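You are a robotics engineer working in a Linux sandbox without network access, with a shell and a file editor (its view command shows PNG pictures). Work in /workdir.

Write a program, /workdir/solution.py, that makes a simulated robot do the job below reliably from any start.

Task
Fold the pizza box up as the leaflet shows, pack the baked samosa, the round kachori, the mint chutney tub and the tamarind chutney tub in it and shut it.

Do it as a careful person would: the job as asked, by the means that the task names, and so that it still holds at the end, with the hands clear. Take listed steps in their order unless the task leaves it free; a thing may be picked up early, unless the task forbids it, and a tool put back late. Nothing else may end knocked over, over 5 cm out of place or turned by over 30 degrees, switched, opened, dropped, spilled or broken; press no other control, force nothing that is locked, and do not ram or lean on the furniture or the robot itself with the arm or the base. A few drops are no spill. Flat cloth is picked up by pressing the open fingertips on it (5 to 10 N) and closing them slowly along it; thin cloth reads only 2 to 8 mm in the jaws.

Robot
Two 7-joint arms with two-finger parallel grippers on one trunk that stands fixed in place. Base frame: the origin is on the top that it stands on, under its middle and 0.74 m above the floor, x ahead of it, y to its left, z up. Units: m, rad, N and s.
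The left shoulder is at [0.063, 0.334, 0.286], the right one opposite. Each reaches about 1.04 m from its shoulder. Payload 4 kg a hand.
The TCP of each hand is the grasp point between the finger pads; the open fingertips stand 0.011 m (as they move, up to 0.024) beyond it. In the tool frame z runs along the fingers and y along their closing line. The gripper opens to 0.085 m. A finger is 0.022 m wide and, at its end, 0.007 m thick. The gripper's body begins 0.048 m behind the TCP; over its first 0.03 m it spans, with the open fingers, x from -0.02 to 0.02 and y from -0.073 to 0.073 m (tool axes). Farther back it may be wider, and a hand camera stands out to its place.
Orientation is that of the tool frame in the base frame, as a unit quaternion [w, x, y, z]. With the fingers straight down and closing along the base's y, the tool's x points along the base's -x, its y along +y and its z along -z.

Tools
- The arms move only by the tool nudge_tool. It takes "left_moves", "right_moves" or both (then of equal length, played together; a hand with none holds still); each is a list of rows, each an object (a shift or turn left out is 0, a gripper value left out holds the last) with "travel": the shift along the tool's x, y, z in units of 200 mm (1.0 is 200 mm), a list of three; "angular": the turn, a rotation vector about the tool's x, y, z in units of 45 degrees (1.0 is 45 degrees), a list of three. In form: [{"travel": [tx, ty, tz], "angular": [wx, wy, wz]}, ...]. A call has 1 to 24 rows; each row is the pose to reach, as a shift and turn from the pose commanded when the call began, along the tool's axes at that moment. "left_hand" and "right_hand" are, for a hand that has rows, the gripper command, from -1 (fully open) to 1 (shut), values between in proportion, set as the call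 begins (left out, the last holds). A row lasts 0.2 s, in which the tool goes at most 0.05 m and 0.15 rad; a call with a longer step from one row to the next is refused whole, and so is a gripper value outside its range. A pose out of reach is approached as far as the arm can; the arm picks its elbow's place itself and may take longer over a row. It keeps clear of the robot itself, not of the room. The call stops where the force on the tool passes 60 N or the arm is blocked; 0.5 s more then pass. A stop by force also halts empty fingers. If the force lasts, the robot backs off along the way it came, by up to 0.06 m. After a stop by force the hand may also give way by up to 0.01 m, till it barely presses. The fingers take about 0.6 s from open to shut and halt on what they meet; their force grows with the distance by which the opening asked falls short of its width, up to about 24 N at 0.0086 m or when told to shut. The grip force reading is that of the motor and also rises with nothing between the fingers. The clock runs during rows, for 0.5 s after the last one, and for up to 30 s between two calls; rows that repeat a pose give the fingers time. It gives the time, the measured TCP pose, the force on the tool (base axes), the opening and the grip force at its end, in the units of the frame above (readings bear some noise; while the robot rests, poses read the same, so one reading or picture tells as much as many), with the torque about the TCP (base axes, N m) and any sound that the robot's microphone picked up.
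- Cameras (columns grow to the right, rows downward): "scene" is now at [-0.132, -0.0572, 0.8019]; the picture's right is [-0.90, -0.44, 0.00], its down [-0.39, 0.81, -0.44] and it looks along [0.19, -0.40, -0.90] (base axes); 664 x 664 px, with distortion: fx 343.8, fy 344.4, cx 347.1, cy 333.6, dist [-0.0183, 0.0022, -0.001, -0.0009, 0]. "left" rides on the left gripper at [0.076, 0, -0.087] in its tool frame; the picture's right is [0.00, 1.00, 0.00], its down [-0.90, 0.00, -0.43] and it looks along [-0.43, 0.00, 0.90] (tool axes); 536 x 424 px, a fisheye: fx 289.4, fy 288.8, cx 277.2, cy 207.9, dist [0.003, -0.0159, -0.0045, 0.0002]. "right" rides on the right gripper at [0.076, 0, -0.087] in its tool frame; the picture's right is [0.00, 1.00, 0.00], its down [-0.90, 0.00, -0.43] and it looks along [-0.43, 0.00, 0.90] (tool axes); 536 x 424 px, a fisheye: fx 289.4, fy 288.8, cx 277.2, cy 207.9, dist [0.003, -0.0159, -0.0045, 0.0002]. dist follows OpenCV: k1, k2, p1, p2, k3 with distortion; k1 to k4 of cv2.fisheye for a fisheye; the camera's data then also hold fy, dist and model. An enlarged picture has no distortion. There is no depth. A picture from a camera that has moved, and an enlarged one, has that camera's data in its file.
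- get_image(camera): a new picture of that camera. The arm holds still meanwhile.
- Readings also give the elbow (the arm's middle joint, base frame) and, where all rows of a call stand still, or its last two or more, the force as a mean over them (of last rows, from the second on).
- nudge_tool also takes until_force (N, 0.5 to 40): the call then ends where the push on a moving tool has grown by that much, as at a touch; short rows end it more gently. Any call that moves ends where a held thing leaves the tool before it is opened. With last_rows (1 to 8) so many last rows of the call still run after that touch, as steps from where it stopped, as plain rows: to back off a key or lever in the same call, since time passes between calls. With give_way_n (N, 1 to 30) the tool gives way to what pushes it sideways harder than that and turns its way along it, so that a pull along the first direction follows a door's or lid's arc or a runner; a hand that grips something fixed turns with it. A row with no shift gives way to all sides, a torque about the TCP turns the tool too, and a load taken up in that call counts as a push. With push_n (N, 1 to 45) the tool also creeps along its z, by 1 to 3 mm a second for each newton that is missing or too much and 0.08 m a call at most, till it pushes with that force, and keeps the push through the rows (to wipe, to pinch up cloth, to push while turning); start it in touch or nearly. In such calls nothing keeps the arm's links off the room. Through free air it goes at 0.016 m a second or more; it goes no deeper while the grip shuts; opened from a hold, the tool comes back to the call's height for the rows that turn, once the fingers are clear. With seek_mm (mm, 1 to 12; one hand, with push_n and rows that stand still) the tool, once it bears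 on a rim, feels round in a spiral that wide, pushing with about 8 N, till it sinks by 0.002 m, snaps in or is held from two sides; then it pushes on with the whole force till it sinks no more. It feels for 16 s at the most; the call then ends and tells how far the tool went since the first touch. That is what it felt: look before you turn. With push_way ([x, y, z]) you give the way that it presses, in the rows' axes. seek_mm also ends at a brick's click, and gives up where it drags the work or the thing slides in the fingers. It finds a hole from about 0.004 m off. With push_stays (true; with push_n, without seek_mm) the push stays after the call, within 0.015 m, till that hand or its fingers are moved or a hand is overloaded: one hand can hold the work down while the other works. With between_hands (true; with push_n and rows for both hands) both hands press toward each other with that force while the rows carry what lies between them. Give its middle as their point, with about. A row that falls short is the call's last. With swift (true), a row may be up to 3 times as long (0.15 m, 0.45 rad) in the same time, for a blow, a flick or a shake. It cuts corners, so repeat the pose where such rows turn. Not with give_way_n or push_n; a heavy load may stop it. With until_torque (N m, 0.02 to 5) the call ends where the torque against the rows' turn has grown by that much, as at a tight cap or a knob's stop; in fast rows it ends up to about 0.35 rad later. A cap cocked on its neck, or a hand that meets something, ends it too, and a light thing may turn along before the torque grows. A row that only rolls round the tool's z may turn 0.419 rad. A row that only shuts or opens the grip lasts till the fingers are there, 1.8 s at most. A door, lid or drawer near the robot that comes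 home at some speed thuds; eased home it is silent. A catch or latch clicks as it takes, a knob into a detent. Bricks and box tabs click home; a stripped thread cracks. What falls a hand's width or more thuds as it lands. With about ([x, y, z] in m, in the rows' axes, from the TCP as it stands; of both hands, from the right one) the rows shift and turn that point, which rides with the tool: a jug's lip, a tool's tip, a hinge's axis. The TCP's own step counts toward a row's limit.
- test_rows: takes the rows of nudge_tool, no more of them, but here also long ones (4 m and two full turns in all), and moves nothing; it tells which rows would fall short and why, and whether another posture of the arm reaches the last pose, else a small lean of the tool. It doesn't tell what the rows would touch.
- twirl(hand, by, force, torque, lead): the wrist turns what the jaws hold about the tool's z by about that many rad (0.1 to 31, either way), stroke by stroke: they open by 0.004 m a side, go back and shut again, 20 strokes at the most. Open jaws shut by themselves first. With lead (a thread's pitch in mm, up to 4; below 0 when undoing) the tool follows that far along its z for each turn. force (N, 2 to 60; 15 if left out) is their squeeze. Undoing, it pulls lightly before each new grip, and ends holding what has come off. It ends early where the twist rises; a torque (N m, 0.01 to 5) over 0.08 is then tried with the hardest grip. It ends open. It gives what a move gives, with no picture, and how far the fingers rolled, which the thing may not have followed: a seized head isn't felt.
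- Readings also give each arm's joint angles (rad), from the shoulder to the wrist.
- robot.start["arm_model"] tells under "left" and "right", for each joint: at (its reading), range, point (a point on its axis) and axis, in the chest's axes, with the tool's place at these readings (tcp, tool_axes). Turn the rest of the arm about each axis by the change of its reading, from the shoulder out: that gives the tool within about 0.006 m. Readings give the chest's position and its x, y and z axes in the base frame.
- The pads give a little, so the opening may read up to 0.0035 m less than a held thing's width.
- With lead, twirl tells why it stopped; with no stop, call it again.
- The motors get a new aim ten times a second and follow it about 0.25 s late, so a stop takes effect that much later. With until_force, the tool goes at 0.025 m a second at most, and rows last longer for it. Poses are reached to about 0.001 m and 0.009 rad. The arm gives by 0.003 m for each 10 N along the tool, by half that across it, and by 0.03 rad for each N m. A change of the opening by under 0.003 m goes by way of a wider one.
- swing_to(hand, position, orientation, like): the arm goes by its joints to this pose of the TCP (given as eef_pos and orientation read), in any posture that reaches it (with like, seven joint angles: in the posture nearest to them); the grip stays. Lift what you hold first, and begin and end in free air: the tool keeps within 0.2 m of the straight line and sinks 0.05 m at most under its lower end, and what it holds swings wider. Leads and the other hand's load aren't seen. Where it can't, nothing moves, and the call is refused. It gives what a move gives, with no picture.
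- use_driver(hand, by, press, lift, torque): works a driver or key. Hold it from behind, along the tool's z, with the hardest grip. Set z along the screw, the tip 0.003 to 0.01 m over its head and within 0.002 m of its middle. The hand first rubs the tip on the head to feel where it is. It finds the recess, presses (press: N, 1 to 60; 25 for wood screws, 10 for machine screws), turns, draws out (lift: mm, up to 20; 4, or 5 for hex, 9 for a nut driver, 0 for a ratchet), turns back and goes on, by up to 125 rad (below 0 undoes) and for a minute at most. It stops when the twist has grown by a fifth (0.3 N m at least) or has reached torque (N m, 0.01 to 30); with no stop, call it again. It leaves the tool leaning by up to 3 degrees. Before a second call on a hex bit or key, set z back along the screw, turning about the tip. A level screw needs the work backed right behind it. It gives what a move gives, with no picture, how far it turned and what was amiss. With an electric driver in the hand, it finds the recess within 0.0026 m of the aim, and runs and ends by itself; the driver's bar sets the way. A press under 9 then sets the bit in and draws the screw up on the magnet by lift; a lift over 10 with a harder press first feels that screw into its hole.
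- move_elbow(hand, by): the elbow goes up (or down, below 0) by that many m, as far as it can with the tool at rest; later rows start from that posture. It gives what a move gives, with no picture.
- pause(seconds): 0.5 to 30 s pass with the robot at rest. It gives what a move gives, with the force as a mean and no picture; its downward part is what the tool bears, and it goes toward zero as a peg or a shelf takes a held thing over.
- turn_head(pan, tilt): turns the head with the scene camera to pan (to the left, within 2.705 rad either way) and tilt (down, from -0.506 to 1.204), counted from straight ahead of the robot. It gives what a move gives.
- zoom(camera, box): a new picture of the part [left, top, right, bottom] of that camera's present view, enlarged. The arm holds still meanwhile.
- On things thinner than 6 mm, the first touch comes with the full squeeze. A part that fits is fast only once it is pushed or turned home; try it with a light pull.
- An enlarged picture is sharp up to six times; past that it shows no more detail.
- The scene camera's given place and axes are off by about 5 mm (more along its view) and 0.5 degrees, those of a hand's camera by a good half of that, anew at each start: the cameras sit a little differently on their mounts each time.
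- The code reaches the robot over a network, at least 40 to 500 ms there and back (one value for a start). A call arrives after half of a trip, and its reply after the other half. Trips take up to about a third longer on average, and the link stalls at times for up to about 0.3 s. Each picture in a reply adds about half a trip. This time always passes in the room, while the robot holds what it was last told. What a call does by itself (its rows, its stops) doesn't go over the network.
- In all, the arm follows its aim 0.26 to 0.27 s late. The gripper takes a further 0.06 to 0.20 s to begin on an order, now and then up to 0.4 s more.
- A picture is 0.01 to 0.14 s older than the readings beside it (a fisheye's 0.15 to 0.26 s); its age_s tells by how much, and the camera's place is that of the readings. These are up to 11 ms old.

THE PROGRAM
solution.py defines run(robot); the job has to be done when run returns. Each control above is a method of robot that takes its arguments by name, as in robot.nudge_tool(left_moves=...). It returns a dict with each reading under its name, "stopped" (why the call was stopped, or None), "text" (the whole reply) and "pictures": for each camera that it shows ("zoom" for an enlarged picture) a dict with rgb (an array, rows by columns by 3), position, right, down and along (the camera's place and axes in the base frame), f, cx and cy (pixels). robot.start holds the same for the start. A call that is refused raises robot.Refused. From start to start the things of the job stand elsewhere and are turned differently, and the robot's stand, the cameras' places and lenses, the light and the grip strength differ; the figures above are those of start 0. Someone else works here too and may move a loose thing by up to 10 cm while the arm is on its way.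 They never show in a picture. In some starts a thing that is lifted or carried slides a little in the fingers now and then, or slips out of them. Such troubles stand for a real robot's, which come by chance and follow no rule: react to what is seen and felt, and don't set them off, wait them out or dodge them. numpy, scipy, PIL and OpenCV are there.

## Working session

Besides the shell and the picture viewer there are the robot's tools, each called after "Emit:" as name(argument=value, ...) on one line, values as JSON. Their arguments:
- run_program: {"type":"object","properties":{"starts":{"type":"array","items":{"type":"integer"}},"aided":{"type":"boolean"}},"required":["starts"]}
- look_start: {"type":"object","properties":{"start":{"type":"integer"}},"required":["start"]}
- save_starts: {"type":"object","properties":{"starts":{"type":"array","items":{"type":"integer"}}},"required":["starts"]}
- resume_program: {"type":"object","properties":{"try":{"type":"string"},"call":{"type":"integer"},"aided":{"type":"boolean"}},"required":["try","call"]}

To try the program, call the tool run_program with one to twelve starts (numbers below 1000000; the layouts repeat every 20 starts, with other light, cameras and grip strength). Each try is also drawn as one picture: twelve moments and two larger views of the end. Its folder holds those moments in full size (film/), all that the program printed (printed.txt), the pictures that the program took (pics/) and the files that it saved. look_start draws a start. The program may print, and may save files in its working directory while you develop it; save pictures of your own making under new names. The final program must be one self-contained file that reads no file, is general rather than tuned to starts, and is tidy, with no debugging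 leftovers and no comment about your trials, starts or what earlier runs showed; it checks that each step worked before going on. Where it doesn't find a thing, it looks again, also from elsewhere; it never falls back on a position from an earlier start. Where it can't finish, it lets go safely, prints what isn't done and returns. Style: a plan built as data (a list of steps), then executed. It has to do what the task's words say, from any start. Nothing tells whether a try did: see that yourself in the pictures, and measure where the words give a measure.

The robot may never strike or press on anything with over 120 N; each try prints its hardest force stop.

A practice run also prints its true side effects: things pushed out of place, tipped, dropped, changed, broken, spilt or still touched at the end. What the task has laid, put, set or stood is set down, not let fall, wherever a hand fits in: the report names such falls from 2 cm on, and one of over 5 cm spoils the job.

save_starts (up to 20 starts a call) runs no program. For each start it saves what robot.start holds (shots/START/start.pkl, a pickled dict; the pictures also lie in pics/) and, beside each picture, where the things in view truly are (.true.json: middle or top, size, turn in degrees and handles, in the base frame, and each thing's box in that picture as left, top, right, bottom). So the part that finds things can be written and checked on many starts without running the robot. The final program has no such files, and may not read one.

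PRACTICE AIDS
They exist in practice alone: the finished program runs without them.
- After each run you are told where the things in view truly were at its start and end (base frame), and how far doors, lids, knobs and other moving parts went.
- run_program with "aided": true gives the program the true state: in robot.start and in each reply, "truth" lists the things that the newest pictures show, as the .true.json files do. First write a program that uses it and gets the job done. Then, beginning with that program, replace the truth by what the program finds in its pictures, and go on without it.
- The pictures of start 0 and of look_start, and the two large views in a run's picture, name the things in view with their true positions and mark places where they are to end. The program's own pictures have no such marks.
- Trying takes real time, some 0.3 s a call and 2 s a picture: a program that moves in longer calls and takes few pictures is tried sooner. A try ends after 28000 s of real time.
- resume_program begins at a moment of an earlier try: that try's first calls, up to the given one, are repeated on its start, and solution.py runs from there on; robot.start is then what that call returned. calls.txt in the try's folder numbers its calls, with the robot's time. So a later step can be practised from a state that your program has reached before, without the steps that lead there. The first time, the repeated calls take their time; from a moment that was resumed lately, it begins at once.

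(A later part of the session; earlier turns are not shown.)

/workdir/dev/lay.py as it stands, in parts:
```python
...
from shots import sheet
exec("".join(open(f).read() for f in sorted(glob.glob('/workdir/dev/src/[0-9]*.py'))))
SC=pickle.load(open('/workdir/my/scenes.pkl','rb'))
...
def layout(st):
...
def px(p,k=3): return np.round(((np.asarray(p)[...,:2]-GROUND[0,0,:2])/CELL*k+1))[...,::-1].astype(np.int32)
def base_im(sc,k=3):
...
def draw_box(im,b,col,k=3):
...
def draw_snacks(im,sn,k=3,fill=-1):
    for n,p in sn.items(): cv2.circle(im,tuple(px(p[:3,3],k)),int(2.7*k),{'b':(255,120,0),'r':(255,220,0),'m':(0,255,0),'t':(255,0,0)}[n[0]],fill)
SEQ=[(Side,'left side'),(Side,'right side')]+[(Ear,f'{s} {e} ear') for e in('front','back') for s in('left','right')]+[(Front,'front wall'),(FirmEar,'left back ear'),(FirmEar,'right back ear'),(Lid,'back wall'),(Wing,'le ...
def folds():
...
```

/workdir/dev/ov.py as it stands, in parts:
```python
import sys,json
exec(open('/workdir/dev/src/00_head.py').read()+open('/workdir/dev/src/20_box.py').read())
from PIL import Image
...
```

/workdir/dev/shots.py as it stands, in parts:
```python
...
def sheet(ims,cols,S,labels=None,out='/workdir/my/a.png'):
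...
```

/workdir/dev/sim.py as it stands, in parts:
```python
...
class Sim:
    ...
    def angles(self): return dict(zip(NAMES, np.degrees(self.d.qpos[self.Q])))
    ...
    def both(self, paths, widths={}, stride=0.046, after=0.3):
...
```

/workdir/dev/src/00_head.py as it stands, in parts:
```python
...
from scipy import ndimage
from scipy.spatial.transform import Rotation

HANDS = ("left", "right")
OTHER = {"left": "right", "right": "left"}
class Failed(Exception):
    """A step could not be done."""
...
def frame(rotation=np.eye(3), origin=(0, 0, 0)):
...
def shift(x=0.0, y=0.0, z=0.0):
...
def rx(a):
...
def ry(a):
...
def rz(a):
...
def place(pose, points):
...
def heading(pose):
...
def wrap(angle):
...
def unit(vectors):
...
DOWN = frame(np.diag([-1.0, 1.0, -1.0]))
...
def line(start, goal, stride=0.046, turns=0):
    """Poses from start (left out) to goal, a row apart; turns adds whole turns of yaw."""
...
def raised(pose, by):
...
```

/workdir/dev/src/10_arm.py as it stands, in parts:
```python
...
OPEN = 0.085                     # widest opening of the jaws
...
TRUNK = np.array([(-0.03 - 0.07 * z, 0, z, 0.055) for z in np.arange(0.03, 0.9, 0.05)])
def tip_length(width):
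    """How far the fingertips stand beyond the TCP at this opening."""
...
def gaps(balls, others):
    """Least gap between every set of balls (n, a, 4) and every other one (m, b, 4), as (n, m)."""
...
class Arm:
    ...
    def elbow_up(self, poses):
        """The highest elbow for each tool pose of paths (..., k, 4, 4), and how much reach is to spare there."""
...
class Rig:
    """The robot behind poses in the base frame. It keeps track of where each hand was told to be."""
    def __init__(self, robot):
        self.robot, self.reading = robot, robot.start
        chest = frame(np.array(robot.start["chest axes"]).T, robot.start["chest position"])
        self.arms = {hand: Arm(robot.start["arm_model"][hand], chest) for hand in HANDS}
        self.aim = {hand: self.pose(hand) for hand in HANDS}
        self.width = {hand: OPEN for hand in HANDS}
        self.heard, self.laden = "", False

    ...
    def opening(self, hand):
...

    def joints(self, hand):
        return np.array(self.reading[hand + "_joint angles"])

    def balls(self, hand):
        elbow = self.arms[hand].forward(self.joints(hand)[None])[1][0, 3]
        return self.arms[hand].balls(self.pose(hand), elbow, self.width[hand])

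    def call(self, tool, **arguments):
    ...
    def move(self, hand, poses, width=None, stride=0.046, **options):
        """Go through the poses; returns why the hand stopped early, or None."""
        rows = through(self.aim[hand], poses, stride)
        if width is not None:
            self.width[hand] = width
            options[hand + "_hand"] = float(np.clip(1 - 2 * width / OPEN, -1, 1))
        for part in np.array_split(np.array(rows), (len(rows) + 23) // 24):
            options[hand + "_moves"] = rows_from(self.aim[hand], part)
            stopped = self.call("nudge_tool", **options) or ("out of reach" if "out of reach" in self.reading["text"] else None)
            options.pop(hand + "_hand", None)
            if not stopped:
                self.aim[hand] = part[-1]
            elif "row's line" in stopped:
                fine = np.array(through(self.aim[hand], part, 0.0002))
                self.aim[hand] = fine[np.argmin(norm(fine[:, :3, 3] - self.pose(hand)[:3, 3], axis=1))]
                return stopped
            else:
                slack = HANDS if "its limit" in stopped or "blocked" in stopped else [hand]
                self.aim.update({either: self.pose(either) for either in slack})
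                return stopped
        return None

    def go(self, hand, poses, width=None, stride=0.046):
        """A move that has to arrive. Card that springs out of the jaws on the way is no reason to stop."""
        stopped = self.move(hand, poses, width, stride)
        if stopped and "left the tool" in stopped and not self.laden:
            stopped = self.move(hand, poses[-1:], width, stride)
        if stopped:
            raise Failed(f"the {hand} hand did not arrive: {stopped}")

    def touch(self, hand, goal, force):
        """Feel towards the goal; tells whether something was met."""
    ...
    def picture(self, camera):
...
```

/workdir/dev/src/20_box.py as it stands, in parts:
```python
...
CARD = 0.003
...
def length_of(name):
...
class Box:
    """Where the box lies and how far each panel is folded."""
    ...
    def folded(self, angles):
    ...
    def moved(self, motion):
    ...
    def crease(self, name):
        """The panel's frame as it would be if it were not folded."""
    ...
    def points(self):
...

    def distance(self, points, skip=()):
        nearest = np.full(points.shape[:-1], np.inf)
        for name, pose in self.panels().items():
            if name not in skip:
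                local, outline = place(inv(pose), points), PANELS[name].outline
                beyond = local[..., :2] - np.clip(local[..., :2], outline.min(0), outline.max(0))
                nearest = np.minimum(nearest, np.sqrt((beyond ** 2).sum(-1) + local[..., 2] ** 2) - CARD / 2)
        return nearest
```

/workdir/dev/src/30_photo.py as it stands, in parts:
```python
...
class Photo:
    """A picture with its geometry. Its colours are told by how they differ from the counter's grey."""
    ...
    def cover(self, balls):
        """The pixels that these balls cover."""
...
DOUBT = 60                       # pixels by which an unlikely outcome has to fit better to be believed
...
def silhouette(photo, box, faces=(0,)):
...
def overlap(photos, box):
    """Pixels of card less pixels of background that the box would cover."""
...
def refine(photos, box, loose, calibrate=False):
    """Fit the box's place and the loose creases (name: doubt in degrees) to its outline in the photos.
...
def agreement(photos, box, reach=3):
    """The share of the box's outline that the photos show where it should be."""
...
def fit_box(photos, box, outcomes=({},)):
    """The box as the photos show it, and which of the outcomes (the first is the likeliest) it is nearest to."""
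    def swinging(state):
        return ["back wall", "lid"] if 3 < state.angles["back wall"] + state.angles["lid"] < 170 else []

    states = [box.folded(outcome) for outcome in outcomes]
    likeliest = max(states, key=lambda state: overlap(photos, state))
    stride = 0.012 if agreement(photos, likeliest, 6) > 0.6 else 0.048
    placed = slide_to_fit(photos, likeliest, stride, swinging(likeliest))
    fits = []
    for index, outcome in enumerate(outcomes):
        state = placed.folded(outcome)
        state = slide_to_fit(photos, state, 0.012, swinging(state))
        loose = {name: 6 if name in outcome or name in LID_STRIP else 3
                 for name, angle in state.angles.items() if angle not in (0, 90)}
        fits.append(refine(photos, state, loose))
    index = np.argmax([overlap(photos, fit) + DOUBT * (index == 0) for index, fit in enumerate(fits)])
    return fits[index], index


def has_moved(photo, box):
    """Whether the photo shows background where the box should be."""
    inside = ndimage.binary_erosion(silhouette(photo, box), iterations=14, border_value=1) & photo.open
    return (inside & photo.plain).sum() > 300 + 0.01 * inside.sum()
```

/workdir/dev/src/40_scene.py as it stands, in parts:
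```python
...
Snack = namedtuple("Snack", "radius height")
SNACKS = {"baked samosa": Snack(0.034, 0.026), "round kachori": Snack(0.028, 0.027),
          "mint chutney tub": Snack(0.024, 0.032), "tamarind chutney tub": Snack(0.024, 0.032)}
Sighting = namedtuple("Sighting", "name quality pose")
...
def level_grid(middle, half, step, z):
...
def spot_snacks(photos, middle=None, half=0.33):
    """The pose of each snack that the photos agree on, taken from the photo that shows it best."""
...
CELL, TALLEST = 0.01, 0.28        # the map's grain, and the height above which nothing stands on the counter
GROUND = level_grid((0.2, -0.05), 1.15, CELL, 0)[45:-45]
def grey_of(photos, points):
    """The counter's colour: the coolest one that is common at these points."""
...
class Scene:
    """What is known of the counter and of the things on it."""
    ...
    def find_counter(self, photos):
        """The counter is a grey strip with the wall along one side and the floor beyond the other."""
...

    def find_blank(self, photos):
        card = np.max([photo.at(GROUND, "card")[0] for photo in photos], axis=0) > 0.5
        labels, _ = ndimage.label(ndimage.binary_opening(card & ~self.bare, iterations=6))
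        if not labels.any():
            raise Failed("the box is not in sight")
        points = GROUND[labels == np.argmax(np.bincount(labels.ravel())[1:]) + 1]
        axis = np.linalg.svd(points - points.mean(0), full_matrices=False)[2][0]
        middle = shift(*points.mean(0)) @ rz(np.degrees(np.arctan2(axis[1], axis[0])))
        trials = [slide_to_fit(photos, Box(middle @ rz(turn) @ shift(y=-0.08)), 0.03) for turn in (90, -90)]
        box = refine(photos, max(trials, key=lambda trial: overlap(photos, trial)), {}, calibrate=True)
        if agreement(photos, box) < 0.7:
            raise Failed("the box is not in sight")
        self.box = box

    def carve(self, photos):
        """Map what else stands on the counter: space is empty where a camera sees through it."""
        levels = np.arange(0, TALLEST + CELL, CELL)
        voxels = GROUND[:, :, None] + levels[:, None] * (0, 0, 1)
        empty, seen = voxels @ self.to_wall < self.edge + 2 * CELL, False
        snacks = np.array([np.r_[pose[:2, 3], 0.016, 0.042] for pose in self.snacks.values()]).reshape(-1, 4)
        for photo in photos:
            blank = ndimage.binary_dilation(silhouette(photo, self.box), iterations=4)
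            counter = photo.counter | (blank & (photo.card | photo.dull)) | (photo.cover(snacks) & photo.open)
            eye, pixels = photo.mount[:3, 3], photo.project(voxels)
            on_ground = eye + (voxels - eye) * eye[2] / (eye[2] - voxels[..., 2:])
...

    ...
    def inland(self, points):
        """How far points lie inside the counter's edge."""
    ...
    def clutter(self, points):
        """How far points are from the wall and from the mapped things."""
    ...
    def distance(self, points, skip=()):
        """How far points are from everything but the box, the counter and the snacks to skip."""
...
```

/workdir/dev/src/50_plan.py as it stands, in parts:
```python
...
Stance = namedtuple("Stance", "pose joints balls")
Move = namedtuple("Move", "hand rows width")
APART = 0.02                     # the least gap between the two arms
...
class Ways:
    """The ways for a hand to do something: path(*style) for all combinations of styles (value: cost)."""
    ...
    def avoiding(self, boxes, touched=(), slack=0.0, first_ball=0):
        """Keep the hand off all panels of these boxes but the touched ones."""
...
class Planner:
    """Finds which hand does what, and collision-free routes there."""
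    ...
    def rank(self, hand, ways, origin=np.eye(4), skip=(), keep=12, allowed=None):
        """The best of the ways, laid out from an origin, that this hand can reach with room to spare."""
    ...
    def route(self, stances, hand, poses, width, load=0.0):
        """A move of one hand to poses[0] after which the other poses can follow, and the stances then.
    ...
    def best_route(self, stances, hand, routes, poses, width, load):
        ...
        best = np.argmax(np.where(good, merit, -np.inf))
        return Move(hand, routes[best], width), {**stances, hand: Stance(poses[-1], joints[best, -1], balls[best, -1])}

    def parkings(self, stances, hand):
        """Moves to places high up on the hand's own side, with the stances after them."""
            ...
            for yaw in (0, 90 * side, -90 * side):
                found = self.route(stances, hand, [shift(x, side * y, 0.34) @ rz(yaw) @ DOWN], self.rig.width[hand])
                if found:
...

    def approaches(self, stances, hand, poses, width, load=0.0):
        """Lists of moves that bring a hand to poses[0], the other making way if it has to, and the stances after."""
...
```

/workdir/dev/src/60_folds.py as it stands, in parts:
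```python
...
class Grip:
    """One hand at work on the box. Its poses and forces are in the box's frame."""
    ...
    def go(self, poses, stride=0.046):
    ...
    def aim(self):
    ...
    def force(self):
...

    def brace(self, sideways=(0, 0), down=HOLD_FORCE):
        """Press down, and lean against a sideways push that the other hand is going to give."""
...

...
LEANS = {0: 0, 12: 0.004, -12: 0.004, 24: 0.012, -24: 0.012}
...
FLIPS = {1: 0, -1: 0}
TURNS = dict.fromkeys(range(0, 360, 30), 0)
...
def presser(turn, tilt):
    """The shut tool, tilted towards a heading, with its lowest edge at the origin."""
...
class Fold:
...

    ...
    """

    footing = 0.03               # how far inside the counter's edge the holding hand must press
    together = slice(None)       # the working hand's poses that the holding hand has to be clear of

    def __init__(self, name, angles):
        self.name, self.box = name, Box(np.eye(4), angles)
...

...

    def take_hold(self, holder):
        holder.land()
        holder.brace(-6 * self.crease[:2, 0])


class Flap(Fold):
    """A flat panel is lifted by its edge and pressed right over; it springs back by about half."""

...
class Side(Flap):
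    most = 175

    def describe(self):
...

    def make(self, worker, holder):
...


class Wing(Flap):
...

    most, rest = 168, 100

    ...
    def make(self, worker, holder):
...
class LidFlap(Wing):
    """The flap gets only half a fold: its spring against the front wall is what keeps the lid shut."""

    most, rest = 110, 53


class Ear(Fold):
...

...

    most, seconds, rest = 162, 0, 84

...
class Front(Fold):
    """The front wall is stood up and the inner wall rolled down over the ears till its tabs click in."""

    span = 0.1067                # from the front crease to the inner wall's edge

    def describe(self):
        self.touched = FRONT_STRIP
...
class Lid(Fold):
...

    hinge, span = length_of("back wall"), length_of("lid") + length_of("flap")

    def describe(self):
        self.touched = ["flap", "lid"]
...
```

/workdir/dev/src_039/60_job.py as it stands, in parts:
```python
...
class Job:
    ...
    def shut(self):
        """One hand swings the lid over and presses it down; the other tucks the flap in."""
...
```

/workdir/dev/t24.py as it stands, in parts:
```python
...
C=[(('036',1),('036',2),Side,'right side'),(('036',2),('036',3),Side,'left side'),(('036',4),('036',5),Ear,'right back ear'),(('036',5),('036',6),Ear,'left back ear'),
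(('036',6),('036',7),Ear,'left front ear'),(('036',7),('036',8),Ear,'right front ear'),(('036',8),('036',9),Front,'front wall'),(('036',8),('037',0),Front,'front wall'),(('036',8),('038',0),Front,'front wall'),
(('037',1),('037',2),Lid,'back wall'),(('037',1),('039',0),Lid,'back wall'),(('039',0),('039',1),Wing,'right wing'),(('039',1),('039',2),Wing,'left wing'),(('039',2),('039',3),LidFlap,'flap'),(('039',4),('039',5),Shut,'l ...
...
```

```bash
cd /workdir && cat > dev/src/70_schedule.py <<'EOF'


# ---------------------------------------------------------------- moving things about

SLANTS = {0: 0, 15: 0.002, -15: 0.002, 30: 0.006, -30: 0.006}
WALL_GRIP = 0.04                 # opening with which the jaws come down over a wall
GRASP, HOVER = 0.027, 0.09       # height of the TCP at a snack, and how far above that a snack is carried
LOOSE, LOAD = 0.066, 0.03        # opening that frees a snack, and how far a snack hangs below the TCP


@functools.cache
def fingertip(turn, tilt):
    return shift(y=0.06, z=CARD) @ presser(turn, tilt)


@functools.cache
def wall_grip(side, lean, flip):
    return shift(side * 0.093, 0, 0.022) @ rx(lean) @ shift(z=tip_length(0)) @ rz(90 * flip) @ DOWN


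def walls_up(box):
    return {side: 0 for side, name in ((1, "right side"), (-1, "left side")) if box.angles[name] > 70}


def effort(start, goal):
    return norm(goal[:2, 3] - start[:2, 3]) + 0.002 * abs(wrap(heading(goal) - heading(start)))


def track(start, goal, count):
    """The poses of a thing that slides straight from start to goal."""
    turn, travel = wrap(heading(goal) - heading(start)), goal[:3, 3] - start[:3, 3]
    return np.array([shift(*start[:3, 3] + s * travel) @ rz(heading(start) + s * turn) for s in np.linspace(0, 1, count)])


def slide_ways(box, goal):
    """Ways to slide the box: by a wall in the jaws or, while it is flat, under the fingertips."""
    stops = np.array([raised(box.pose, 0.08), *track(box.pose, goal, 5), raised(goal, 0.08)])
    if walls_up(box):
        return Ways(lambda *style: stops @ wall_grip(*style), [walls_up(box), LEANS, FLIPS], WALL_GRIP)
    return Ways(lambda *style: stops @ fingertip(*style), [TURNS, SLANTS])


def jaw_ways(spot, turns, width):
    """Ways for the jaws to come down on a spot and go up again."""
    def path(turn, tilt):
        return [spot @ shift(z=GRASP + z) @ turns[turn] @ ry(tilt) @ DOWN for z in (HOVER, 0, HOVER)]

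    return Ways(path, [dict.fromkeys(range(len(turns)), 0), {tilt: 3 * cost for tilt, cost in SLANTS.items()}], width)


ROUND_GRASPS = [rz(turn) for turn in range(0, 360, 45)]
CORNER_GRASPS = [rz(corner) @ shift(0.004) @ rz(turn) for corner in (0, 120, 240) for turn in (90, -90)]


# ---------------------------------------------------------------- the plan

Step = namedtuple("Step", "stage kind name")
PLAN = [                         # the steps of one stage may come in any order; those without a kind pack a snack
    Step(1, Side, "left side"), Step(1, Side, "right side"),
    Step(2, Ear, "left front ear"), Step(2, Ear, "right front ear"),
    Step(2, Ear, "left back ear"), Step(2, Ear, "right back ear"),
    Step(3, Front, "front wall"),
    Step(4, FirmEar, "left back ear"), Step(4, FirmEar, "right back ear"),
    Step(5, Lid, "back wall"),
    Step(6, Wing, "left wing"), Step(6, Wing, "right wing"), Step(6, LidFlap, "flap"),
    Step(7, None, "baked samosa"), Step(8, None, "round kachori"),
    Step(9, None, "mint chutney tub"), Step(10, None, "tamarind chutney tub"),
    Step(11, Shut, "lid"),
]
SLOTS = {name: shift(0.036 * x, 0.036 * y, CARD) for name, (x, y) in zip(SNACKS, ((-1, 1), (1, -1), (1, 1), (-1, -1)))}

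Visit = namedtuple("Visit", "merit legs pose steps zone")
Mishap = namedtuple("Mishap", "step pose")


def is_packed(box, snack):
    return np.abs((inv(box.pose) @ snack)[:2, 3]).max() < 0.075 and box.angles["inner wall"] > 75


def gap_to(zone, places):
    """How far places on the counter are from a zone of discs (x, y, radius)."""
    return (cdist(places[..., :2], zone[:, :2]) - zone[:, 2]).min(1)


def footprint(points):
    return np.c_[points[:, :2], np.full(len(points), 0.02)]


class Scheduler:
    """Works out where the box has to lie for each step. It leaves the snacks out of account: they can be moved."""

    def __init__(self, planner):
        self.planner, self.scene, self.mishaps = planner, planner.scene, []
        self.columns = np.array([TRUNK[0, :2]] + [arm.shoulder[:2] for arm in planner.rig.arms.values()])
        wanted = {step: step.kind(step.name, {}).outcomes[0] for step in PLAN if step.kind}
        self.folds = {step: step.kind(step.name, [item for other in wanted for item in wanted[other].items()
                                                  if other != step and other.stage <= step.stage]) for step in wanted}

    def clearance(self, points, poses):
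        """How far the box's points are, at each pose, from the clutter, the robot's columns and from toppling off."""
        placed = points @ poses[:, :3, :3].swapaxes(1, 2) + poses[:, None, :3, 3]
        columns = norm(placed[:, :, None, :2] - self.columns, axis=-1).min(1) - 0.055
        footing = np.minimum(self.scene.inland(poses[:, :3, 3]) - 0.04, self.scene.inland(placed.mean(1)) - 0.03)
        return np.c_[self.scene.clutter(placed).min(1), columns, footing]

    def can_slide(self, box, goal):
        gap = self.clearance(box.points(), track(box.pose, goal, int(effort(box.pose, goal) / 0.015) + 2))
        if (gap < np.minimum(0.008, gap[0] - 0.003)).any():
            return False
        ways = slide_ways(box, goal)
        return any(choice.score > 0.02 for hand in HANDS for choice in self.planner.rank(hand, ways, skip=SNACKS, keep=1))

    def places(self, box):
        """Places that the box can be slid to, the nearest first, as (effort, poses on the way). Flat, it is not turned."""
        dice = np.random.default_rng(len(self.mishaps))
        scatter = dice.normal(size=(1500, 3)) * dice.uniform(0.05, 1, (1500, 1)) * (0.3, 0.4, 120 * bool(walls_up(box)))
        poses = np.array([shift(x, y) @ box.pose @ rz(turn) for x, y, turn in scatter])
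        poses = poses[self.clearance(box.points(), poses).min(1) > 0.012]
        _, spread = np.unique(np.round(np.c_[poses[:, :2, 3] / 0.025, poses[:, :2, 0] * 5]), axis=0, return_index=True)
        tree = [(0.0, [box.pose])]
        yield tree[0]
        for pose in sorted(poses[spread], key=lambda pose: effort(box.pose, pose)):
            links = sorted((spent + 0.15 + effort(way[-1], pose), effort(way[-1], pose), i) for i, (spent, way) in enumerate(tree))
            for spent, _, i in links[:3] + sorted(links[3:], key=lambda link: link[1])[:2]:
                if self.can_slide(Box(tree[i][1][-1], box.angles), pose):
                    tree.append((spent, tree[i][1] + [pose]))
                    yield tree[-1]
                    break

    def prospect(self, step, pose):
        """How well a step can be done with the box at this pose, and the zone that has to be free of snacks for it."""
        fold = self.folds[step]
        pairs = self.clearance(fold.bulk, pose[None]).min() > 0.004 and self.planner.pairs(fold, pose, SNACKS)
        if not pairs:
            return -1, None
        score, worker, holder = pairs[0]
        balls = np.r_[worker.balls.reshape(-1, 4), holder.balls.reshape(-1, 4)]
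        zone = np.r_[footprint(place(pose, fold.bulk)), balls[balls[:, 2] - balls[:, 3] < 0.05][:, [0, 1, 3]]]
        return score - 0.025 * sum(mishap.step == step and effort(mishap.pose, pose) < 0.05 for mishap in self.mishaps), zone

    def visit(self, box, spent, way, todo, least):
        """What can be done after the box has been slid this way: as many of the next steps as score enough."""
        steps, scores, zones = [], [], []
        for _, stage in itertools.groupby(todo, key=lambda step: step.stage):
            stage = list(stage)
            for step in stage:
                score, zone = self.prospect(step, way[-1])
                if score > least:
                    steps, scores, zones = steps + [step], scores + [score], zones + [zone]
            if not set(stage) <= set(steps):
                break
        if not steps:
            return None
        zones += [footprint(place(pose, box.points())) for leg in zip(way, way[1:])
                  for pose in track(*leg, int(effort(*leg) / 0.04) + 2)]
        zone = np.concatenate(zones)
        snacks = np.array([pose[:2, 3] for pose in self.scene.snacks.values()])
        merit = (len(steps) + 10 * np.mean(scores) + 10 * min(scores) - spent * (2 if walls_up(box) else 4)
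                 - 0.3 * (gap_to(zone, snacks) < 0.045).sum())
        return Visit(merit, way[1:], way[-1], steps, zone)

    def schedule(self, todo):
        """The visits that get these steps done. The snacks are packed where the box is going to be shut."""
        box, visits, folds = self.scene.box, [], [step for step in todo if step.kind]
        while folds:
            for least in (0.055, 0.0):
                found = filter(None, (self.visit(box, spent, way, folds, least) for spent, way in self.places(box)))
                visit = max(itertools.islice(found, 25), key=lambda visit: visit.merit, default=None)
                if visit:
                    break
            else:
                if visits:
                    return visits
                raise Failed(f"there is no place where the hands can work on the {folds[0].name}")
            box = Box(visit.pose, box.angles)
            for step in visit.steps:
                box = box.folded(self.folds[step].outcomes[0])
            folds = [step for step in folds if step not in visit.steps]
            visits.append(visit._replace(steps=[step for step in todo if step in visit.steps or not (step.kind or folds)]))
        return visits

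    def transfers(self, name, start, goal):
        """(score, pick, put) for the ways to take a snack from start to goal, the best first."""
        grasps = CORNER_GRASPS if name == "baked samosa" else ROUND_GRASPS
        ends = [(jaw_ways(spot, turns, width).avoiding([self.scene.box], ["floor"], slack=0.004))
                for spot, turns, width in ((start, grasps, OPEN), (goal, ROUND_GRASPS, LOOSE))]
        found = []
        for hand in HANDS:
            picks, puts = [self.planner.rank(hand, ways, skip=[name], keep=40) for ways in ends]
            found += [(pick.score + put.score - 0.01 * effort(pick.poses[0], put.poses[0]), pick, put)
                      for pick in picks for put in puts if pick.style[1] == put.style[1]]
        return sorted(found, key=lambda transfer: -transfer[0])

    def parking(self, name, zones, slot):
        """A free spot for a snack, outside as many of the zones as may be, from which it can go on to its slot."""
        scene, start = self.scene, self.scene.snacks[name]
        spots = GROUND[::3, ::3].reshape(-1, 3)
        spots = spots[(scene.inland(spots) > 0.05) & (scene.distance(spots + (0, 0, 0.02), [name]) > 0.06)
                      & (cdist(spots[:, :2], self.columns).min(1) > 0.11) & (norm(spots - start[:3, 3], axis=1) < 1)
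                      & (gap_to(np.r_[zones[0], footprint(scene.box.points())], spots) > 0.06)]
        costs = (norm(spots - start[:3, 3], axis=1) + norm(spots - slot[:3, 3], axis=1)
                 + sum(0.5 * (gap_to(zone, spots) < 0.06) for zone in zones))
        found = []
        for i in np.argsort(costs):
            there = self.transfers(name, start, shift(*spots[i]))
            if there:
                onward = self.transfers(name, shift(*spots[i]), slot)
                found.append((10 * there[0][0] + 10 * (onward[0][0] if onward else 0) - costs[i], i))
            if len(found) == 12:
                break
        if not found:
            raise Failed(f"there is no free spot for the {name}")
        return shift(*spots[max(found)[1]])
EOF
cat > dev/src/80_job.py <<'EOF'


# ---------------------------------------------------------------- looking

HIGH = 0.34                      # a TCP at this height is clear of everything on the counter


@functools.cache
def views(turns=(0, 180)):
    """Ways for a hand's camera to look down on the box, in the box's frame."""
    def path(x, y, z, turn, skew):
        return [shift(x, y, z) @ rz(turn + skew) @ DOWN]

    return Ways(path, [{0: 0, 0.1: 0.008, -0.1: 0.008}, {0.07: 0, -0.06: 0.003, 0.2: 0.003}, {0.28: 0, HIGH: 0.003},
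                       dict.fromkeys(turns, 0), {0: 0, 30: 0.004, -30: 0.004, 60: 0.01, -60: 0.01}])


class Observer:
    """Moves the hands through free air and keeps the scene up to date."""

    def __init__(self, robot):
        self.rig, self.scene = Rig(robot), Scene()
        self.planner = Planner(self.rig, self.scene)
        self.fixes, self.greys = {camera: np.zeros(6) for camera in HANDS + ("scene",)}, {}

    @property
    def box(self):
        return self.scene.box

    def travel(self, moves):
        for move in moves:
            self.rig.go(move.hand, move.rows + move.rows[-1:] * 2, move.width, stride=0.05)

    def lift_elbows(self):
        for hand, arm in self.rig.arms.items():
            rise = arm.elbow_up(self.rig.pose(hand)[None])[0][0, 2] - self.rig.reading[hand + "_elbow"][2]
            if rise > 0.03:
                self.rig.call("move_elbow", hand=hand, by=float(rise))

    def reach(self, choices, width):
        """Bring a hand to the start of the best choice that there is a route to, and return that choice."""
        self.lift_elbows()
        for choice in sorted(choices, key=lambda choice: -choice.score):
            for moves, _ in self.planner.approaches(self.planner.stances(), choice.hand, choice.poses, width):
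                self.travel(moves)
                return choice
        return None

    def stand_back(self, hand, keep_off=(), elsewhere=False):
        """Take a hand to a place with a view of the box, clear of the other arm and of the balls to keep off."""
        stances, side = self.planner.stances(), 1 if hand == "left" else -1
        others = np.r_[stances[OTHER[hand]].balls, np.reshape(keep_off, (-1, 4))]

        def merit(choice):
            rows = len(line(stances[hand].pose, choice.poses[0]))
            return choice.score + 0.04 * side * choice.poses[0][1, 3] - 0.0008 * rows - (elsewhere and rows < 4)

        choices = [choice for choice in self.planner.rank(hand, views(), self.box.pose, keep=None)
                   if gaps(choice.balls, others[None]).min() > APART + 0.03]
        routes = (self.planner.route(stances, hand, choice.poses, 0.0) for choice in sorted(choices, key=merit)[:-9:-1])
        for move, _ in itertools.chain(filter(None, routes), self.planner.parkings(stances, hand)):
            return self.travel([move])

    def photo(self, camera):
        robot = np.concatenate([balls for hand in HANDS for balls in (self.rig.balls(hand), self.rig.arms[hand].stub)])
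        photo = Photo(self.rig.picture(camera), camera, robot, self.fixes[camera])
        return photo.develop(self.greys[camera]) if camera in self.greys else photo

    def sweep_head(self):
        for pan in sorted((-1.3, 0, 1.3), key=lambda pan: abs(pan - np.sign(self.rig.reading["head pan, tilt"][0]))):
            self.rig.call("turn_head", pan=pan, tilt=1.1)
            yield self.photo("scene")

    def sweep_hands(self, x, turn):
        for y in (0.12, 0.36, 0.6, 0.85):
            for hand, side in zip(HANDS, (1, -1)):
                ways = Ways(lambda flip: [shift(x, side * y, HIGH) @ rz(turn + flip) @ DOWN], [{0: 0, 180: 0.05}])
                if self.reach(self.planner.rank(hand, ways), 0.0):
                    yield self.photo(hand)

    def develop(self, photos, counter):
        for camera in {photo.camera for photo in photos} - set(self.greys):
            self.greys[camera] = grey_of([photo for photo in photos if photo.camera == camera], counter)
        return [photo.develop(self.greys[photo.camera]) for photo in photos]

    def survey(self):
        """Find the counter, the flat box, the snacks and everything that is in the way."""
        scene, close = self.scene, []
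        for hand in HANDS:
            self.rig.go(hand, [raised(self.rig.aim[hand], max(0, HIGH - self.rig.aim[hand][2, 3]))], 0.0)
        wide = self.develop(list(self.sweep_head()), level_grid((0.15, 0), 0.25, CELL, 0))
        scene.find_counter(wide)
        for x, turn in ((0.33, 180), (0.3, 0), (0.55, 180)):
            close += self.develop(list(self.sweep_hands(x, turn)), GROUND[scene.bare])
            scene.snacks = spot_snacks(close)
            missing = [name for name in SNACKS if name not in scene.snacks] + ["box"] * (not scene.find_blank(close))
            if not missing:
                return scene.carve(wide + close + list(self.sweep_head()))
        raise Failed("not in sight: " + ", ".join(missing))

    def calibrate(self):
        """Both hands look at the flat box from both sides, which tells how their cameras sit."""
        photos = []
        for hand in HANDS:
            for turn in (0, 180):
                if self.reach(self.planner.rank(hand, views((turn,)), self.box.pose), 0.0):
                    photos.append(self.photo(hand))
        self.scene.box = refine(photos, self.box, {}, calibrate=True) if photos else self.box

    def look(self, outcomes=({},)):
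        """Fit the box to what the hands see, from other places if need be, and note snacks that have moved."""
        for _ in range(3):
            photos = [self.photo(hand) for hand in HANDS]
            box = fit_box(photos, self.box, outcomes)
            if agreement(photos, box) > 0.5:
                self.scene.move_box(box)
                return self.scene.move_snacks(spot_snacks(photos))
            for hand in HANDS:
                self.stand_back(hand, elsewhere=True)
        raise Failed("the box is not in sight")

    def look_for(self, name):
        """Look for a snack from above where it was, then all along the counter."""
        ways = Ways(lambda turn: [self.scene.snacks[name] @ shift(z=HIGH) @ rz(turn) @ DOWN], [TURNS])
        choice = self.reach([choice for hand in HANDS for choice in self.planner.rank(hand, ways)], 0.0)
        for photo in itertools.chain([self.photo(choice.hand)] if choice else [], self.sweep_hands(0.33, 180)):
            if name in self.scene.move_snacks(spot_snacks([photo]), lost=name):
                return
        raise Failed(f"the {name} is not in sight")


# ---------------------------------------------------------------- the job

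SETBACKS = 12                    # how many failed attempts the job puts up with


class Job(Observer):
    """Carries the plan out. Each action checks its own result and raises Failed if it went wrong."""

    def __init__(self, robot):
        super().__init__(robot)
        self.scheduler, self.todo = Scheduler(self.planner), list(PLAN)
        self.calibrated = self.forewarned = False

    def work(self):
        while self.todo:
            visits = self.scheduler.schedule(self.todo)
            try:
                while visits:
                    self.pay(visits)
                    visits.pop(0)
            except Failed as error:
                print("Setback:", error)
                self.scheduler.mishaps.append(Mishap(next(step for step in visits[0].steps if step.kind and step in self.todo), visits[0].pose))
                if len(self.scheduler.mishaps) > SETBACKS:
                    raise
                self.let_go()
                for hand in HANDS:
                    self.stand_back(hand)
                self.look()

    def pay(self, visits):
        """Make the first of the visits: clear its zone, slide the box there and do its steps."""
        zones, last = [visit.zone for visit in visits], visits[-1].pose
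        for name, pose in list(self.scene.snacks.items()):
            if gap_to(zones[0], pose[None, :3, 3])[0] < 0.045 and not self.scene.is_packed(name):
                self.transfer(name, self.scheduler.parking(name, zones, last @ SLOTS[name]))
        for pose in visits[0].legs:
            self.slide(pose)
        if not self.calibrated:
            self.calibrate()
            self.calibrated = True
        for step in visits[0].steps:
            self.fold(step) if step.kind else self.pack(step.name, zones)
            self.todo.remove(step)

    def let_go(self):
        """Set down what a hand still carries, and lift the hands out of the work."""
        for hand in sorted(HANDS, key=lambda hand: abs(self.rig.force(hand)[2])):
            self.withdraw(hand)

    def withdraw(self, hand):
        rig = self.rig
        if rig.laden == hand:
            rig.move(hand, [raised(rig.aim[hand], GRASP - 0.003 - rig.aim[hand][2, 3])], until_force=4)
            rig.laden = None
        if rig.aim[hand][2, 3] < 0.13:
            if rig.squeezing(hand):
                rig.move(hand, [rig.aim[hand]], rig.opening(hand) + 0.02)
            rig.move(hand, [raised(rig.aim[hand], 0.14 - rig.aim[hand][2, 3])], stride=0.025)

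    def check_box(self, hand):
        """A last look from close by, in case the box was moved while the hand was on its way."""
        self.forewarned = not self.forewarned and has_moved(self.photo(hand), self.box, self.scene.snack_balls())
        if self.forewarned:
            raise Failed("the box is not where it was")

    def slide(self, goal):
        """Slide the box to a pose. Under the fingertips it slips, so it takes more than one stroke."""
        rig, gain = self.rig, 1.3
        for _ in range(7):
            start, gripped = self.box.pose, bool(walls_up(self.box))
            miss = goal[:3, 3] - start[:3, 3]
            if (effort(start, goal) if gripped else norm(miss)) < 0.012:
                return
            stroke = unit(miss) * min(gain * norm(miss), 0.22)
            ways = slide_ways(self.box, goal if gripped else shift(*stroke) @ start)
            choice = self.reach([choice for hand in HANDS for choice in self.planner.rank(hand, ways, keep=6)], ways.width)
            if not choice:
                raise Failed("no hand can slide the box")
            self.check_box(choice.hand)
            hand, (_, *way, above) = choice.hand, choice.poses
            if gripped:
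                rig.go(hand, way[:1], stride=0.03)
                rig.go(hand, way[:1], 0.0)
                rig.go(hand, way[1:], stride=0.02)
                rig.go(hand, way[-1:], WALL_GRIP)
                rig.go(hand, [above])
                self.scene.move_box(Box(goal, self.box.angles))
            else:
                rig.go(hand, [raised(way[0], z) for z in (0.01, -0.005, -0.005)], stride=0.025)
                rig.go(hand, [raised(pose, -0.005) for pose in way[1:]], stride=0.012)
                rig.go(hand, [raised(way[-1], 0.004), above])
                self.scene.move_box(self.box.moved(shift(*stroke / gain)))
            self.stand_back(hand)
            self.look()
            gain = np.clip(norm(stroke) / (norm(self.box.pose[:3, 3] - start[:3, 3]) + 1e-3), 1.1, 1.8)
        raise Failed("the box did not slide into place")

    def team_up(self, fold):
        """Choices for the working and the holding hand, and the moves that bring each to its start."""
        planner, resting = self.planner, self.box
        self.lift_elbows()
        for _, worker, holder in planner.pairs(fold, resting.pose)[:16]:
            for moves, stances in itertools.islice(planner.approaches(planner.stances(), holder.hand, holder.poses, 0.0), 2):
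                self.scene.box = fold.held.moved(resting.pose)
                found = planner.route(stances, worker.hand, worker.poses, 0.0)
                self.scene.box = resting
                if found:
                    return worker, holder, moves, found[0]
        raise Failed(f"the hands have no room to fold the {fold.name}")

    def fold(self, step):
        fold, resting = step.kind(step.name, self.box.angles), self.box
        work, hold, moves, move = self.team_up(fold)
        worker, holder = Grip(self.rig, work, resting.pose), Grip(self.rig, hold, resting.pose)
        self.travel(moves)
        self.check_box(holder.hand)
        self.scene.box, self.rig.heard = fold.held.moved(resting.pose), ""
        try:
            fold.take_hold(holder)
            self.travel([move])
            fold.make(worker, holder)
            self.scene.box = self.box.folded(fold.outcomes[0])
            self.stand_back(worker.hand, hold.balls)
        except Failed as error:
            print("Setback:", error)
            self.withdraw(worker.hand)
        self.scene.box = resting.folded(fold.outcomes[0])
        holder.leave()
        for hand in (holder.hand, worker.hand):
            if self.rig.aim[hand][2, 3] < 0.27:
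                self.stand_back(hand)
        self.scene.box = resting
        self.look(fold.outcomes)
        if not fold.is_made(self.box.angles):
            self.todo = [other for other in PLAN if other in self.todo or other.kind is fold.remedy]
            raise Failed(f"the {step.name} did not stay folded")

    def pack(self, name, zones):
        """Put a snack in its slot, by way of a spot on the counter if no hand reaches both."""
        slot = self.box.pose @ SLOTS[name]
        if not self.scene.is_packed(name):
            if not self.scheduler.transfers(name, self.scene.snacks[name], slot):
                self.transfer(name, self.scheduler.parking(name, zones, slot))
            self.transfer(name, slot)

    def hover(self, name, goal):
        """Bring a hand over a snack, such that it can take it on to the goal. Returns the pick and the put."""
        planner = self.planner
        self.lift_elbows()
        for _, pick, put in self.scheduler.transfers(name, self.scene.snacks[name], goal)[:24]:
            for moves, stances in itertools.islice(planner.approaches(planner.stances(), pick.hand, pick.poses, OPEN), 2):
                if any(planner.approaches(stances, put.hand, put.poses, LOOSE, LOAD)):
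                    self.travel(moves)
                    return pick, put
        raise Failed(f"no hand can move the {name}")

    def transfer(self, name, goal):
        """Pick a snack up and set it down on the goal."""
        rig, scene = self.rig, self.scene
        for _ in range(4):
            known = scene.snacks[name]
            pick, put = self.hover(name, goal)
            if name not in scene.move_snacks(spot_snacks([self.photo(pick.hand)], known[:3, 3], 0.16)):
                self.look_for(name)
                continue
            seen = scene.snacks[name]
            turn = wrap(3 * (heading(seen) - heading(known))) / 3 * (name == "baked samosa")
            if effort(known, shift(*seen[:3, 3]) @ rz(heading(known) + turn / 3)) < 0.02:
                break
        else:
            raise Failed(f"the {name} is not where it was seen")
        hand, grasp = pick.hand, shift(*seen[:3, 3]) @ rz(turn) @ shift(*-known[:3, 3]) @ pick.poses[1]
        rig.go(hand, [raised(grasp, 0.035)], stride=0.03)
        if rig.touch(hand, grasp, 12):
            raise Failed(f"the fingers met something beside the {name}")
        rig.go(hand, [grasp], 0.0)
        self.check_grip(hand, name)
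        rig.laden = hand
        try:
            rig.go(hand, [raised(grasp, HOVER)], stride=0.03)
            self.check_grip(hand, name)
            moves, _ = next(self.planner.approaches(self.planner.stances(), hand, put.poses, LOOSE, LOAD), (None, None))
            if not moves:
                raise Failed(f"there is no way for the {name}")
            self.travel(moves)
            rig.go(hand, [raised(put.poses[1], 0.015)], stride=0.025)
            self.check_grip(hand, name)
        except Failed:
            scene.snacks[name] = shift(*rig.pose(hand)[:2, 3])
            raise
        rig.touch(hand, raised(put.poses[1], -0.002), 3)
        rig.laden, scene.snacks[name] = None, goal
        rig.go(hand, [rig.aim[hand]], rig.opening(hand) + 0.014)
        rig.go(hand, put.poses[2:], stride=0.03)
        scene.move_snacks(spot_snacks([self.photo(hand)], goal[:3, 3], 0.1))
        if effort(goal, shift(*scene.snacks[name][:3, 3]) @ rz(heading(goal))) > 0.03:
            raise Failed(f"the {name} is not where it was set down")

    def check_grip(self, hand, name):
        if not 0.035 < self.rig.opening(hand) < 0.062:
            raise Failed(f"the {name} is not in the jaws")


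def run(robot):
    job = Job(robot)
    try:
        job.survey()
        job.work()
        print("The box is folded, packed and shut.")
    except (Failed, robot.Refused) as error:
        job.let_go()
        print(f"Stopped: {error}. Not done:", ", ".join(("fold the " if step.kind else "pack the ") + step.name for step in job.todo))
EOF
python3 - <<'EOF'
import re
def sub(f,a,b,n=1):
    p='/workdir/dev/src/'+f;s=open(p).read();assert s.count(a)>=1,(f,a);open(p,'w').write(s.replace(a,b) if n==0 else s.replace(a,b,n))
sub('00_head.py','from scipy.spatial.transform','from scipy.spatial.distance import cdist\nfrom scipy.spatial.transform')
sub('10_arm.py','''        self.width = {hand: OPEN for hand in HANDS}
        self.heard, self.laden = "", False''','''        self.heard, self.laden = "", None''')
sub('10_arm.py','elbow, self.width[hand])','elbow, self.opening(hand))')
sub('10_arm.py','''            self.width[hand] = width
''','')
sub('10_arm.py','''    def joints(self, hand):''','''    def squeezing(self, hand):
        return self.opening(hand) > 0.001 and self.reading[hand + "_finger_force"] > 8

    def joints(self, hand):''')
sub('10_arm.py','and not self.laden:','and self.laden != hand:')
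sub('50_plan.py','@ DOWN], self.rig.width[hand])','@ DOWN], 0.0)')
sub('50_plan.py','return Move(hand, routes[best], width), {**stances, hand: Stance(poses[-1], joints[best, -1], balls[best, -1])}',
 '''after = Stance(poses[-1], joints[best, -1], balls[best, -1])
        return Move(hand, routes[best], None if load else width), {**stances, hand: after}''')
sub('30_photo.py','''and which of the outcomes (the first is the likeliest) it is nearest to."""''','''starting from each of the outcomes (the first is the likeliest)."""''')
sub('30_photo.py','''    for index, outcome in enumerate(outcomes):
        state = placed''','''    for outcome in outcomes:
        state = placed''')
sub('30_photo.py','''    index = np.argmax([overlap(photos, fit) + DOUBT * (index == 0) for index, fit in enumerate(fits)])
    return fits[index], index''','''    return max(fits, key=lambda fit: overlap(photos, fit) + DOUBT * (fit is fits[0]))''')
sub('30_photo.py','''def has_moved(photo, box):
    """Whether the photo shows background where the box should be."""
    inside = ndimage.binary_erosion(silhouette(photo, box), iterations=14, border_value=1) & photo.open''','''def has_moved(photo, box, hidden):
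    """Whether the photo shows background where the box should be, apart from what the hidden balls cover."""
    inside = ndimage.binary_erosion(silhouette(photo, box), iterations=14, border_value=1) & photo.open & ~photo.cover(hidden)''')
sub('40_scene.py','''        if not labels.any():
            raise Failed("the box is not in sight")''','''        if not labels.any():
            return False''')
sub('40_scene.py','''    def find_blank(self, photos):
''','''    def find_blank(self, photos):
        """The flat box is the largest patch of card. Tells whether it was found."""
''')
sub('40_scene.py','''        if agreement(photos, box) < 0.7:
            raise Failed("the box is not in sight")
        self.box = box
''','''        if agreement(photos, box) > 0.7:
            self.box = box
        return self.box is box

    def is_packed(self, name):
        return self.box.angles["inner wall"] > 75 and np.abs((inv(self.box.pose) @ self.snacks[name])[:2, 3]).max() < 0.075

    def snack_balls(self):
        return np.array([np.r_[pose[:2, 3], 0.016, 0.042] for pose in self.snacks.values()])

    def move_box(self, box):
        """Note the box's new place. What is packed goes with it."""
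        self.snacks.update({name: box.pose @ inv(self.box.pose) @ pose for name, pose in self.snacks.items() if self.is_packed(name)})
        self.box = box

    def move_snacks(self, sightings, lost=None):
        """Take over the sightings that are near the known places and not of another snack. Returns those."""
        def near(pose, name, distance):
            return norm(pose[:2, 3] - self.snacks[name][:2, 3]) < distance

        believed = {name: pose for name, pose in sightings.items() if (name == lost or near(pose, name, 0.13))
                    and not any(near(pose, other, 0.03) for other in SNACKS if other not in sightings)}
        self.snacks.update(believed)
        return believed
''')
sub('40_scene.py','''        snacks = np.array([np.r_[pose[:2, 3], 0.016, 0.042] for pose in self.snacks.values()]).reshape(-1, 4)
''','')
sub('40_scene.py','photo.cover(snacks)','photo.cover(self.snack_balls())')
sub('70_schedule.py','''def is_packed(box, snack):
    return np.abs((inv(box.pose) @ snack)[:2, 3]).max() < 0.075 and box.angles["inner wall"] > 75


''','')
sub('60_folds.py','''    def brace(self, sideways''','''    def leave(self):
        if self.way_out:
            self.rig.move(self.hand, self.origin @ np.array(self.way_out), stride=0.04)

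    def brace(self, sideways''')
sub('60_folds.py','''    together = slice(None)       # the working hand's poses that the holding hand has to be clear of
''','''    together = slice(None)       # the working hand's poses that the holding hand has to be clear of
    remedy = ()                  # the kind of fold that is made again when this one fails
''')
sub('60_folds.py','''        holder.brace(-6 * self.crease[:2, 0])
''','''        holder.brace(-6 * self.crease[:2, 0])

    def is_made(self, angles):
        return angles[self.name] > self.least
''')
sub('60_folds.py','    most = 175\n','    most, least = 175, 80\n')
sub('60_folds.py','most, rest = 168, 100','most, rest, least = 168, 100, 85')
sub('60_folds.py','most, rest = 110, 53','most, rest, least = 110, 53, 35')
sub('60_folds.py','most, seconds, rest = 162, 0, 84','most, seconds, rest, least = 162, 0, 84, 55')
sub('60_folds.py','''    span = 0.1067                # from the front crease to the inner wall's edge
''','''    span = 0.1067                # from the front crease to the inner wall's edge
    least = 75
''')
sub('60_folds.py','''    hinge, span = length_of("back wall"), length_of("lid") + length_of("flap")
''','''    hinge, span = length_of("back wall"), length_of("lid") + length_of("flap")
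    least, remedy = 10, FirmEar
''')
sub('60_folds.py','''    def take_hold(self, holder):
        holder.way_out = [self.before''','''    def is_made(self, angles):
        return angles["back wall"] + angles["lid"] > 174

    def take_hold(self, holder):
        holder.way_out = [self.before''')
EOF
sed -i 's/\[0-6\]/[0-9]/' dev/x.sh; python3 --version
cat > dev/t26.py <<'EOF'
# schedule all layouts
from lay import *
import sys
ims=[]
for st in map(int,sys.argv[2:]):
    sc,rig=layout(st);P=Planner(rig,sc);t0=time.process_time();S=Scheduler(P)
    try: V=S.schedule(list(PLAN))
    except Failed as e: print(st,'FAILED',e,flush=True);continue
    print(st,'cpu %.0f'%(time.process_time()-t0),'start',sc.box.pose[:2,3],round(heading(sc.box.pose)))
    im=base_im(sc,5);draw_box(im,sc.box,(230,190,120),5);draw_snacks(im,sc.snacks,5)
    for v,c in zip(V,itertools.cycle([(255,0,0),(255,255,0),(0,255,0),(0,255,255),(255,0,255),(255,255,255)])):
        print('   ',len(v.legs),'legs',v.pose[:2,3],round(heading(v.pose)),' '.join((s.kind.__name__[:2]+''.join(w[0] for w in s.name.split())+':%d'%(1000*S.prospect(s,v.pose)[0])) for s in v.steps if s.kind),'snacks',(gap_to(v.zone,np.array([p[:2,3] for p in sc.snacks.values()]))<0.045).sum(),flush=True)
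        draw_box(im,Box(v.pose,S.folds[[s for s in v.steps if s.kind][0]].box.angles),c,5)
    a,b=px((-0.3,-1.05),5),px((0.75,0.75),5);ims.append(im[a[1]:b[1],a[0]:b[0]][::-1,::-1])
sheet(ims,2,800,sys.argv[2:],out=f'/workdir/my/{sys.argv[1]}.png')
EOF
cd dev; export OMP_NUM_THREADS=1; (timeout 550 python3 t26.py a 0 1 3 6 > /tmp/a.txt 2>&1 &  timeout 550 python3 t26.py b 11 2 14 18 > /tmp/b.txt 2>&1; wait); cat /tmp/a.txt /tmp/b.txt
```

```text
Python 3.13.15
0 FAILED there is no place where the hands can work on the left side
1 FAILED there is no place where the hands can work on the left side
3 FAILED there is no place where the hands can work on the left side
6 FAILED there is no place where the hands can work on the left side
Traceback (most recent call last):
AttributeError: '_idat' object has no attribute 'fileno'

During handling of the above exception, another exception occurred:

Traceback (most recent call last):
  File "/workdir/dev/t26.py", line 15, in <module>
    sheet(ims,2,800,sys.argv[2:],out=f'/workdir/my/{sys.argv[1]}.png')
    ~~~~~^^^^^^^^^^^^^^^^^^^^^^^^^^^^^^^^^^^^^^^^^^^^^^^^^^^^^^^^^^^^^
  File "/workdir/dev/shots.py", line 12, in sheet
    M.save(out)
    ~~~~~~^^^^^
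ValueError: cannot write empty image
11 cpu 1 start [0.234 0.26 ] 1
    0 legs [0.234 0.26 ] 1 Sirs:50 snacks 1
2 cpu 1 start [ 0.247 -0.358] 167
    0 legs [ 0.247 -0.358] 167 Sils:76 snacks 1
14 FAILED there is no place where the hands can work on the left side
18 FAILED there is no place where the hands can work on the left side
```

```bash
cd /workdir/dev && cat > /tmp/q.py <<'EOF'
import sys;sys.path.insert(0,'/workdir/dev')
from lay import *
sc,rig=layout(3);P=Planner(rig,sc);S=Scheduler(P);box=sc.box
print(S.clearance(box.points(),box.pose[None]))
print(len(list(itertools.islice(S.places(box),50))))
EOF
python3 /tmp/q.py
```

```text
[[ 0.083  0.38   0.485  0.231 -0.101]]
46
```

```bash
cd /workdir/dev && python3 - <<'EOF'
def sub(f,a,b,n=1):
    p='/workdir/dev/src/'+f;s=open(p).read();assert s.count(a)>=1,(f,a);open(p,'w').write(s.replace(a,b) if n==0 else s.replace(a,b,n))
sub('20_box.py','''    def distance(self, points, skip=()):''','''    def shape(self):
        """The box's points in its own frame."""
        return place(inv(self.pose), self.points())

    def distance(self, points, skip=()):''')
sub('70_schedule.py','self.clearance(box.points()','self.clearance(box.shape()',0)
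sub('70_schedule.py','place(pose, box.points())','place(pose, box.shape())')
EOF
cat > /workdir/dev/sub.py <<'EOF'
def sub(f,a,b,n=1):
    p='/workdir/dev/src/'+f;s=open(p).read();assert s.count(a)>=1,(f,a);open(p,'w').write(s.replace(a,b) if n==0 else s.replace(a,b,n))
EOF
export OMP_NUM_THREADS=1; (timeout 550 python3 t26.py a 0 1 3 6 > /tmp/a.txt 2>&1 &  timeout 550 python3 t26.py b 11 2 14 18 > /tmp/b.txt 2>&1; wait); cat /tmp/a.txt /tmp/b.txt
```

```text
0 cpu 25 start [ 0.186 -0.681] -174
    1 legs [ 0.257 -0.548] -174 Sils:68 Sirs:65 Ealfe:73 Ealbe:97 Earbe:97 snacks 3
    1 legs [ 0.254 -0.552] 161 Earfe:87 snacks 3
    1 legs [ 0.304 -0.517] -64 Frfw:61 Firbe:62 snacks 4
    1 legs [ 0.255 -0.488] -25 Filbe:79 Libw:76 Wirw:88 Lif:79 snacks 4
    1 legs [ 0.335 -0.618] 15 Wilw:56 snacks 4
    1 legs [ 0.318 -0.4  ] -34 Shl:94 snacks 4
1 cpu 8 start [ 0.202 -0.531] -168
    1 legs [ 0.239 -0.562] -168 Sils:73 Sirs:77 Ealfe:105 Ealbe:93 Earbe:91 snacks 0
    1 legs [ 0.302 -0.536] 158 Earfe:111 snacks 0
    4 legs [ 0.255 -0.447] -35 Frfw:71 Filbe:90 Firbe:71 Libw:85 Wirw:65 Lif:88 snacks 1
    1 legs [ 0.246 -0.436] -34 Wilw:57 Shl:101 snacks 1
3 cpu 6 start [ 0.246 -0.209] -4
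    1 legs [ 0.328 -0.271] -4 Sils:59 Sirs:72 Ealfe:95 Earfe:115 Ealbe:79 Earbe:103 Frfw:76 Filbe:83 Firbe:96 Libw:86 Wilw:76 Wirw:78 Lif:92 Shl:109 snacks 2
6 FAILED there is no place where the hands can work on the left side
11 cpu 10 start [0.234 0.26 ] 1
    1 legs [ 0.265 -0.086] 1 Sils:69 Sirs:79 Earfe:106 Ealbe:57 snacks 4
    1 legs [ 0.402 -0.289] 45 Ealfe:113 Earbe:76 Frfw:67 Filbe:97 Firbe:88 Libw:57 Wirw:62 Lif:89 snacks 4
    1 legs [ 0.386 -0.298] 25 Wilw:72 Shl:93 snacks 3
2 cpu 13 start [ 0.247 -0.358] 167
    1 legs [ 0.29  -0.423] 167 Sils:74 Sirs:66 Ealfe:80 Earfe:87 Ealbe:114 Earbe:115 snacks 1
    1 legs [ 0.243 -0.099] -135 Frfw:69 Filbe:105 Firbe:111 Libw:104 snacks 3
    1 legs [ 0.241 -0.085] -149 Wilw:81 Wirw:85 Lif:98 Shl:98 snacks 2
14 cpu 10 start [ 0.157 -0.714] -174
    1 legs [ 0.31  -0.555] -174 Sils:72 Sirs:73 Ealfe:89 Earfe:70 Ealbe:100 Earbe:100 snacks 3
    1 legs [ 0.251 -0.56 ] -54 Frfw:67 Firbe:57 snacks 3
    1 legs [ 0.212 -0.494] -46 Filbe:81 Libw:73 Wilw:61 Wirw:80 Lif:78 snacks 4
    1 legs [ 0.255 -0.452] -48 Shl:99 snacks 2
18 FAILED there is no place where the hands can work on the left side
```

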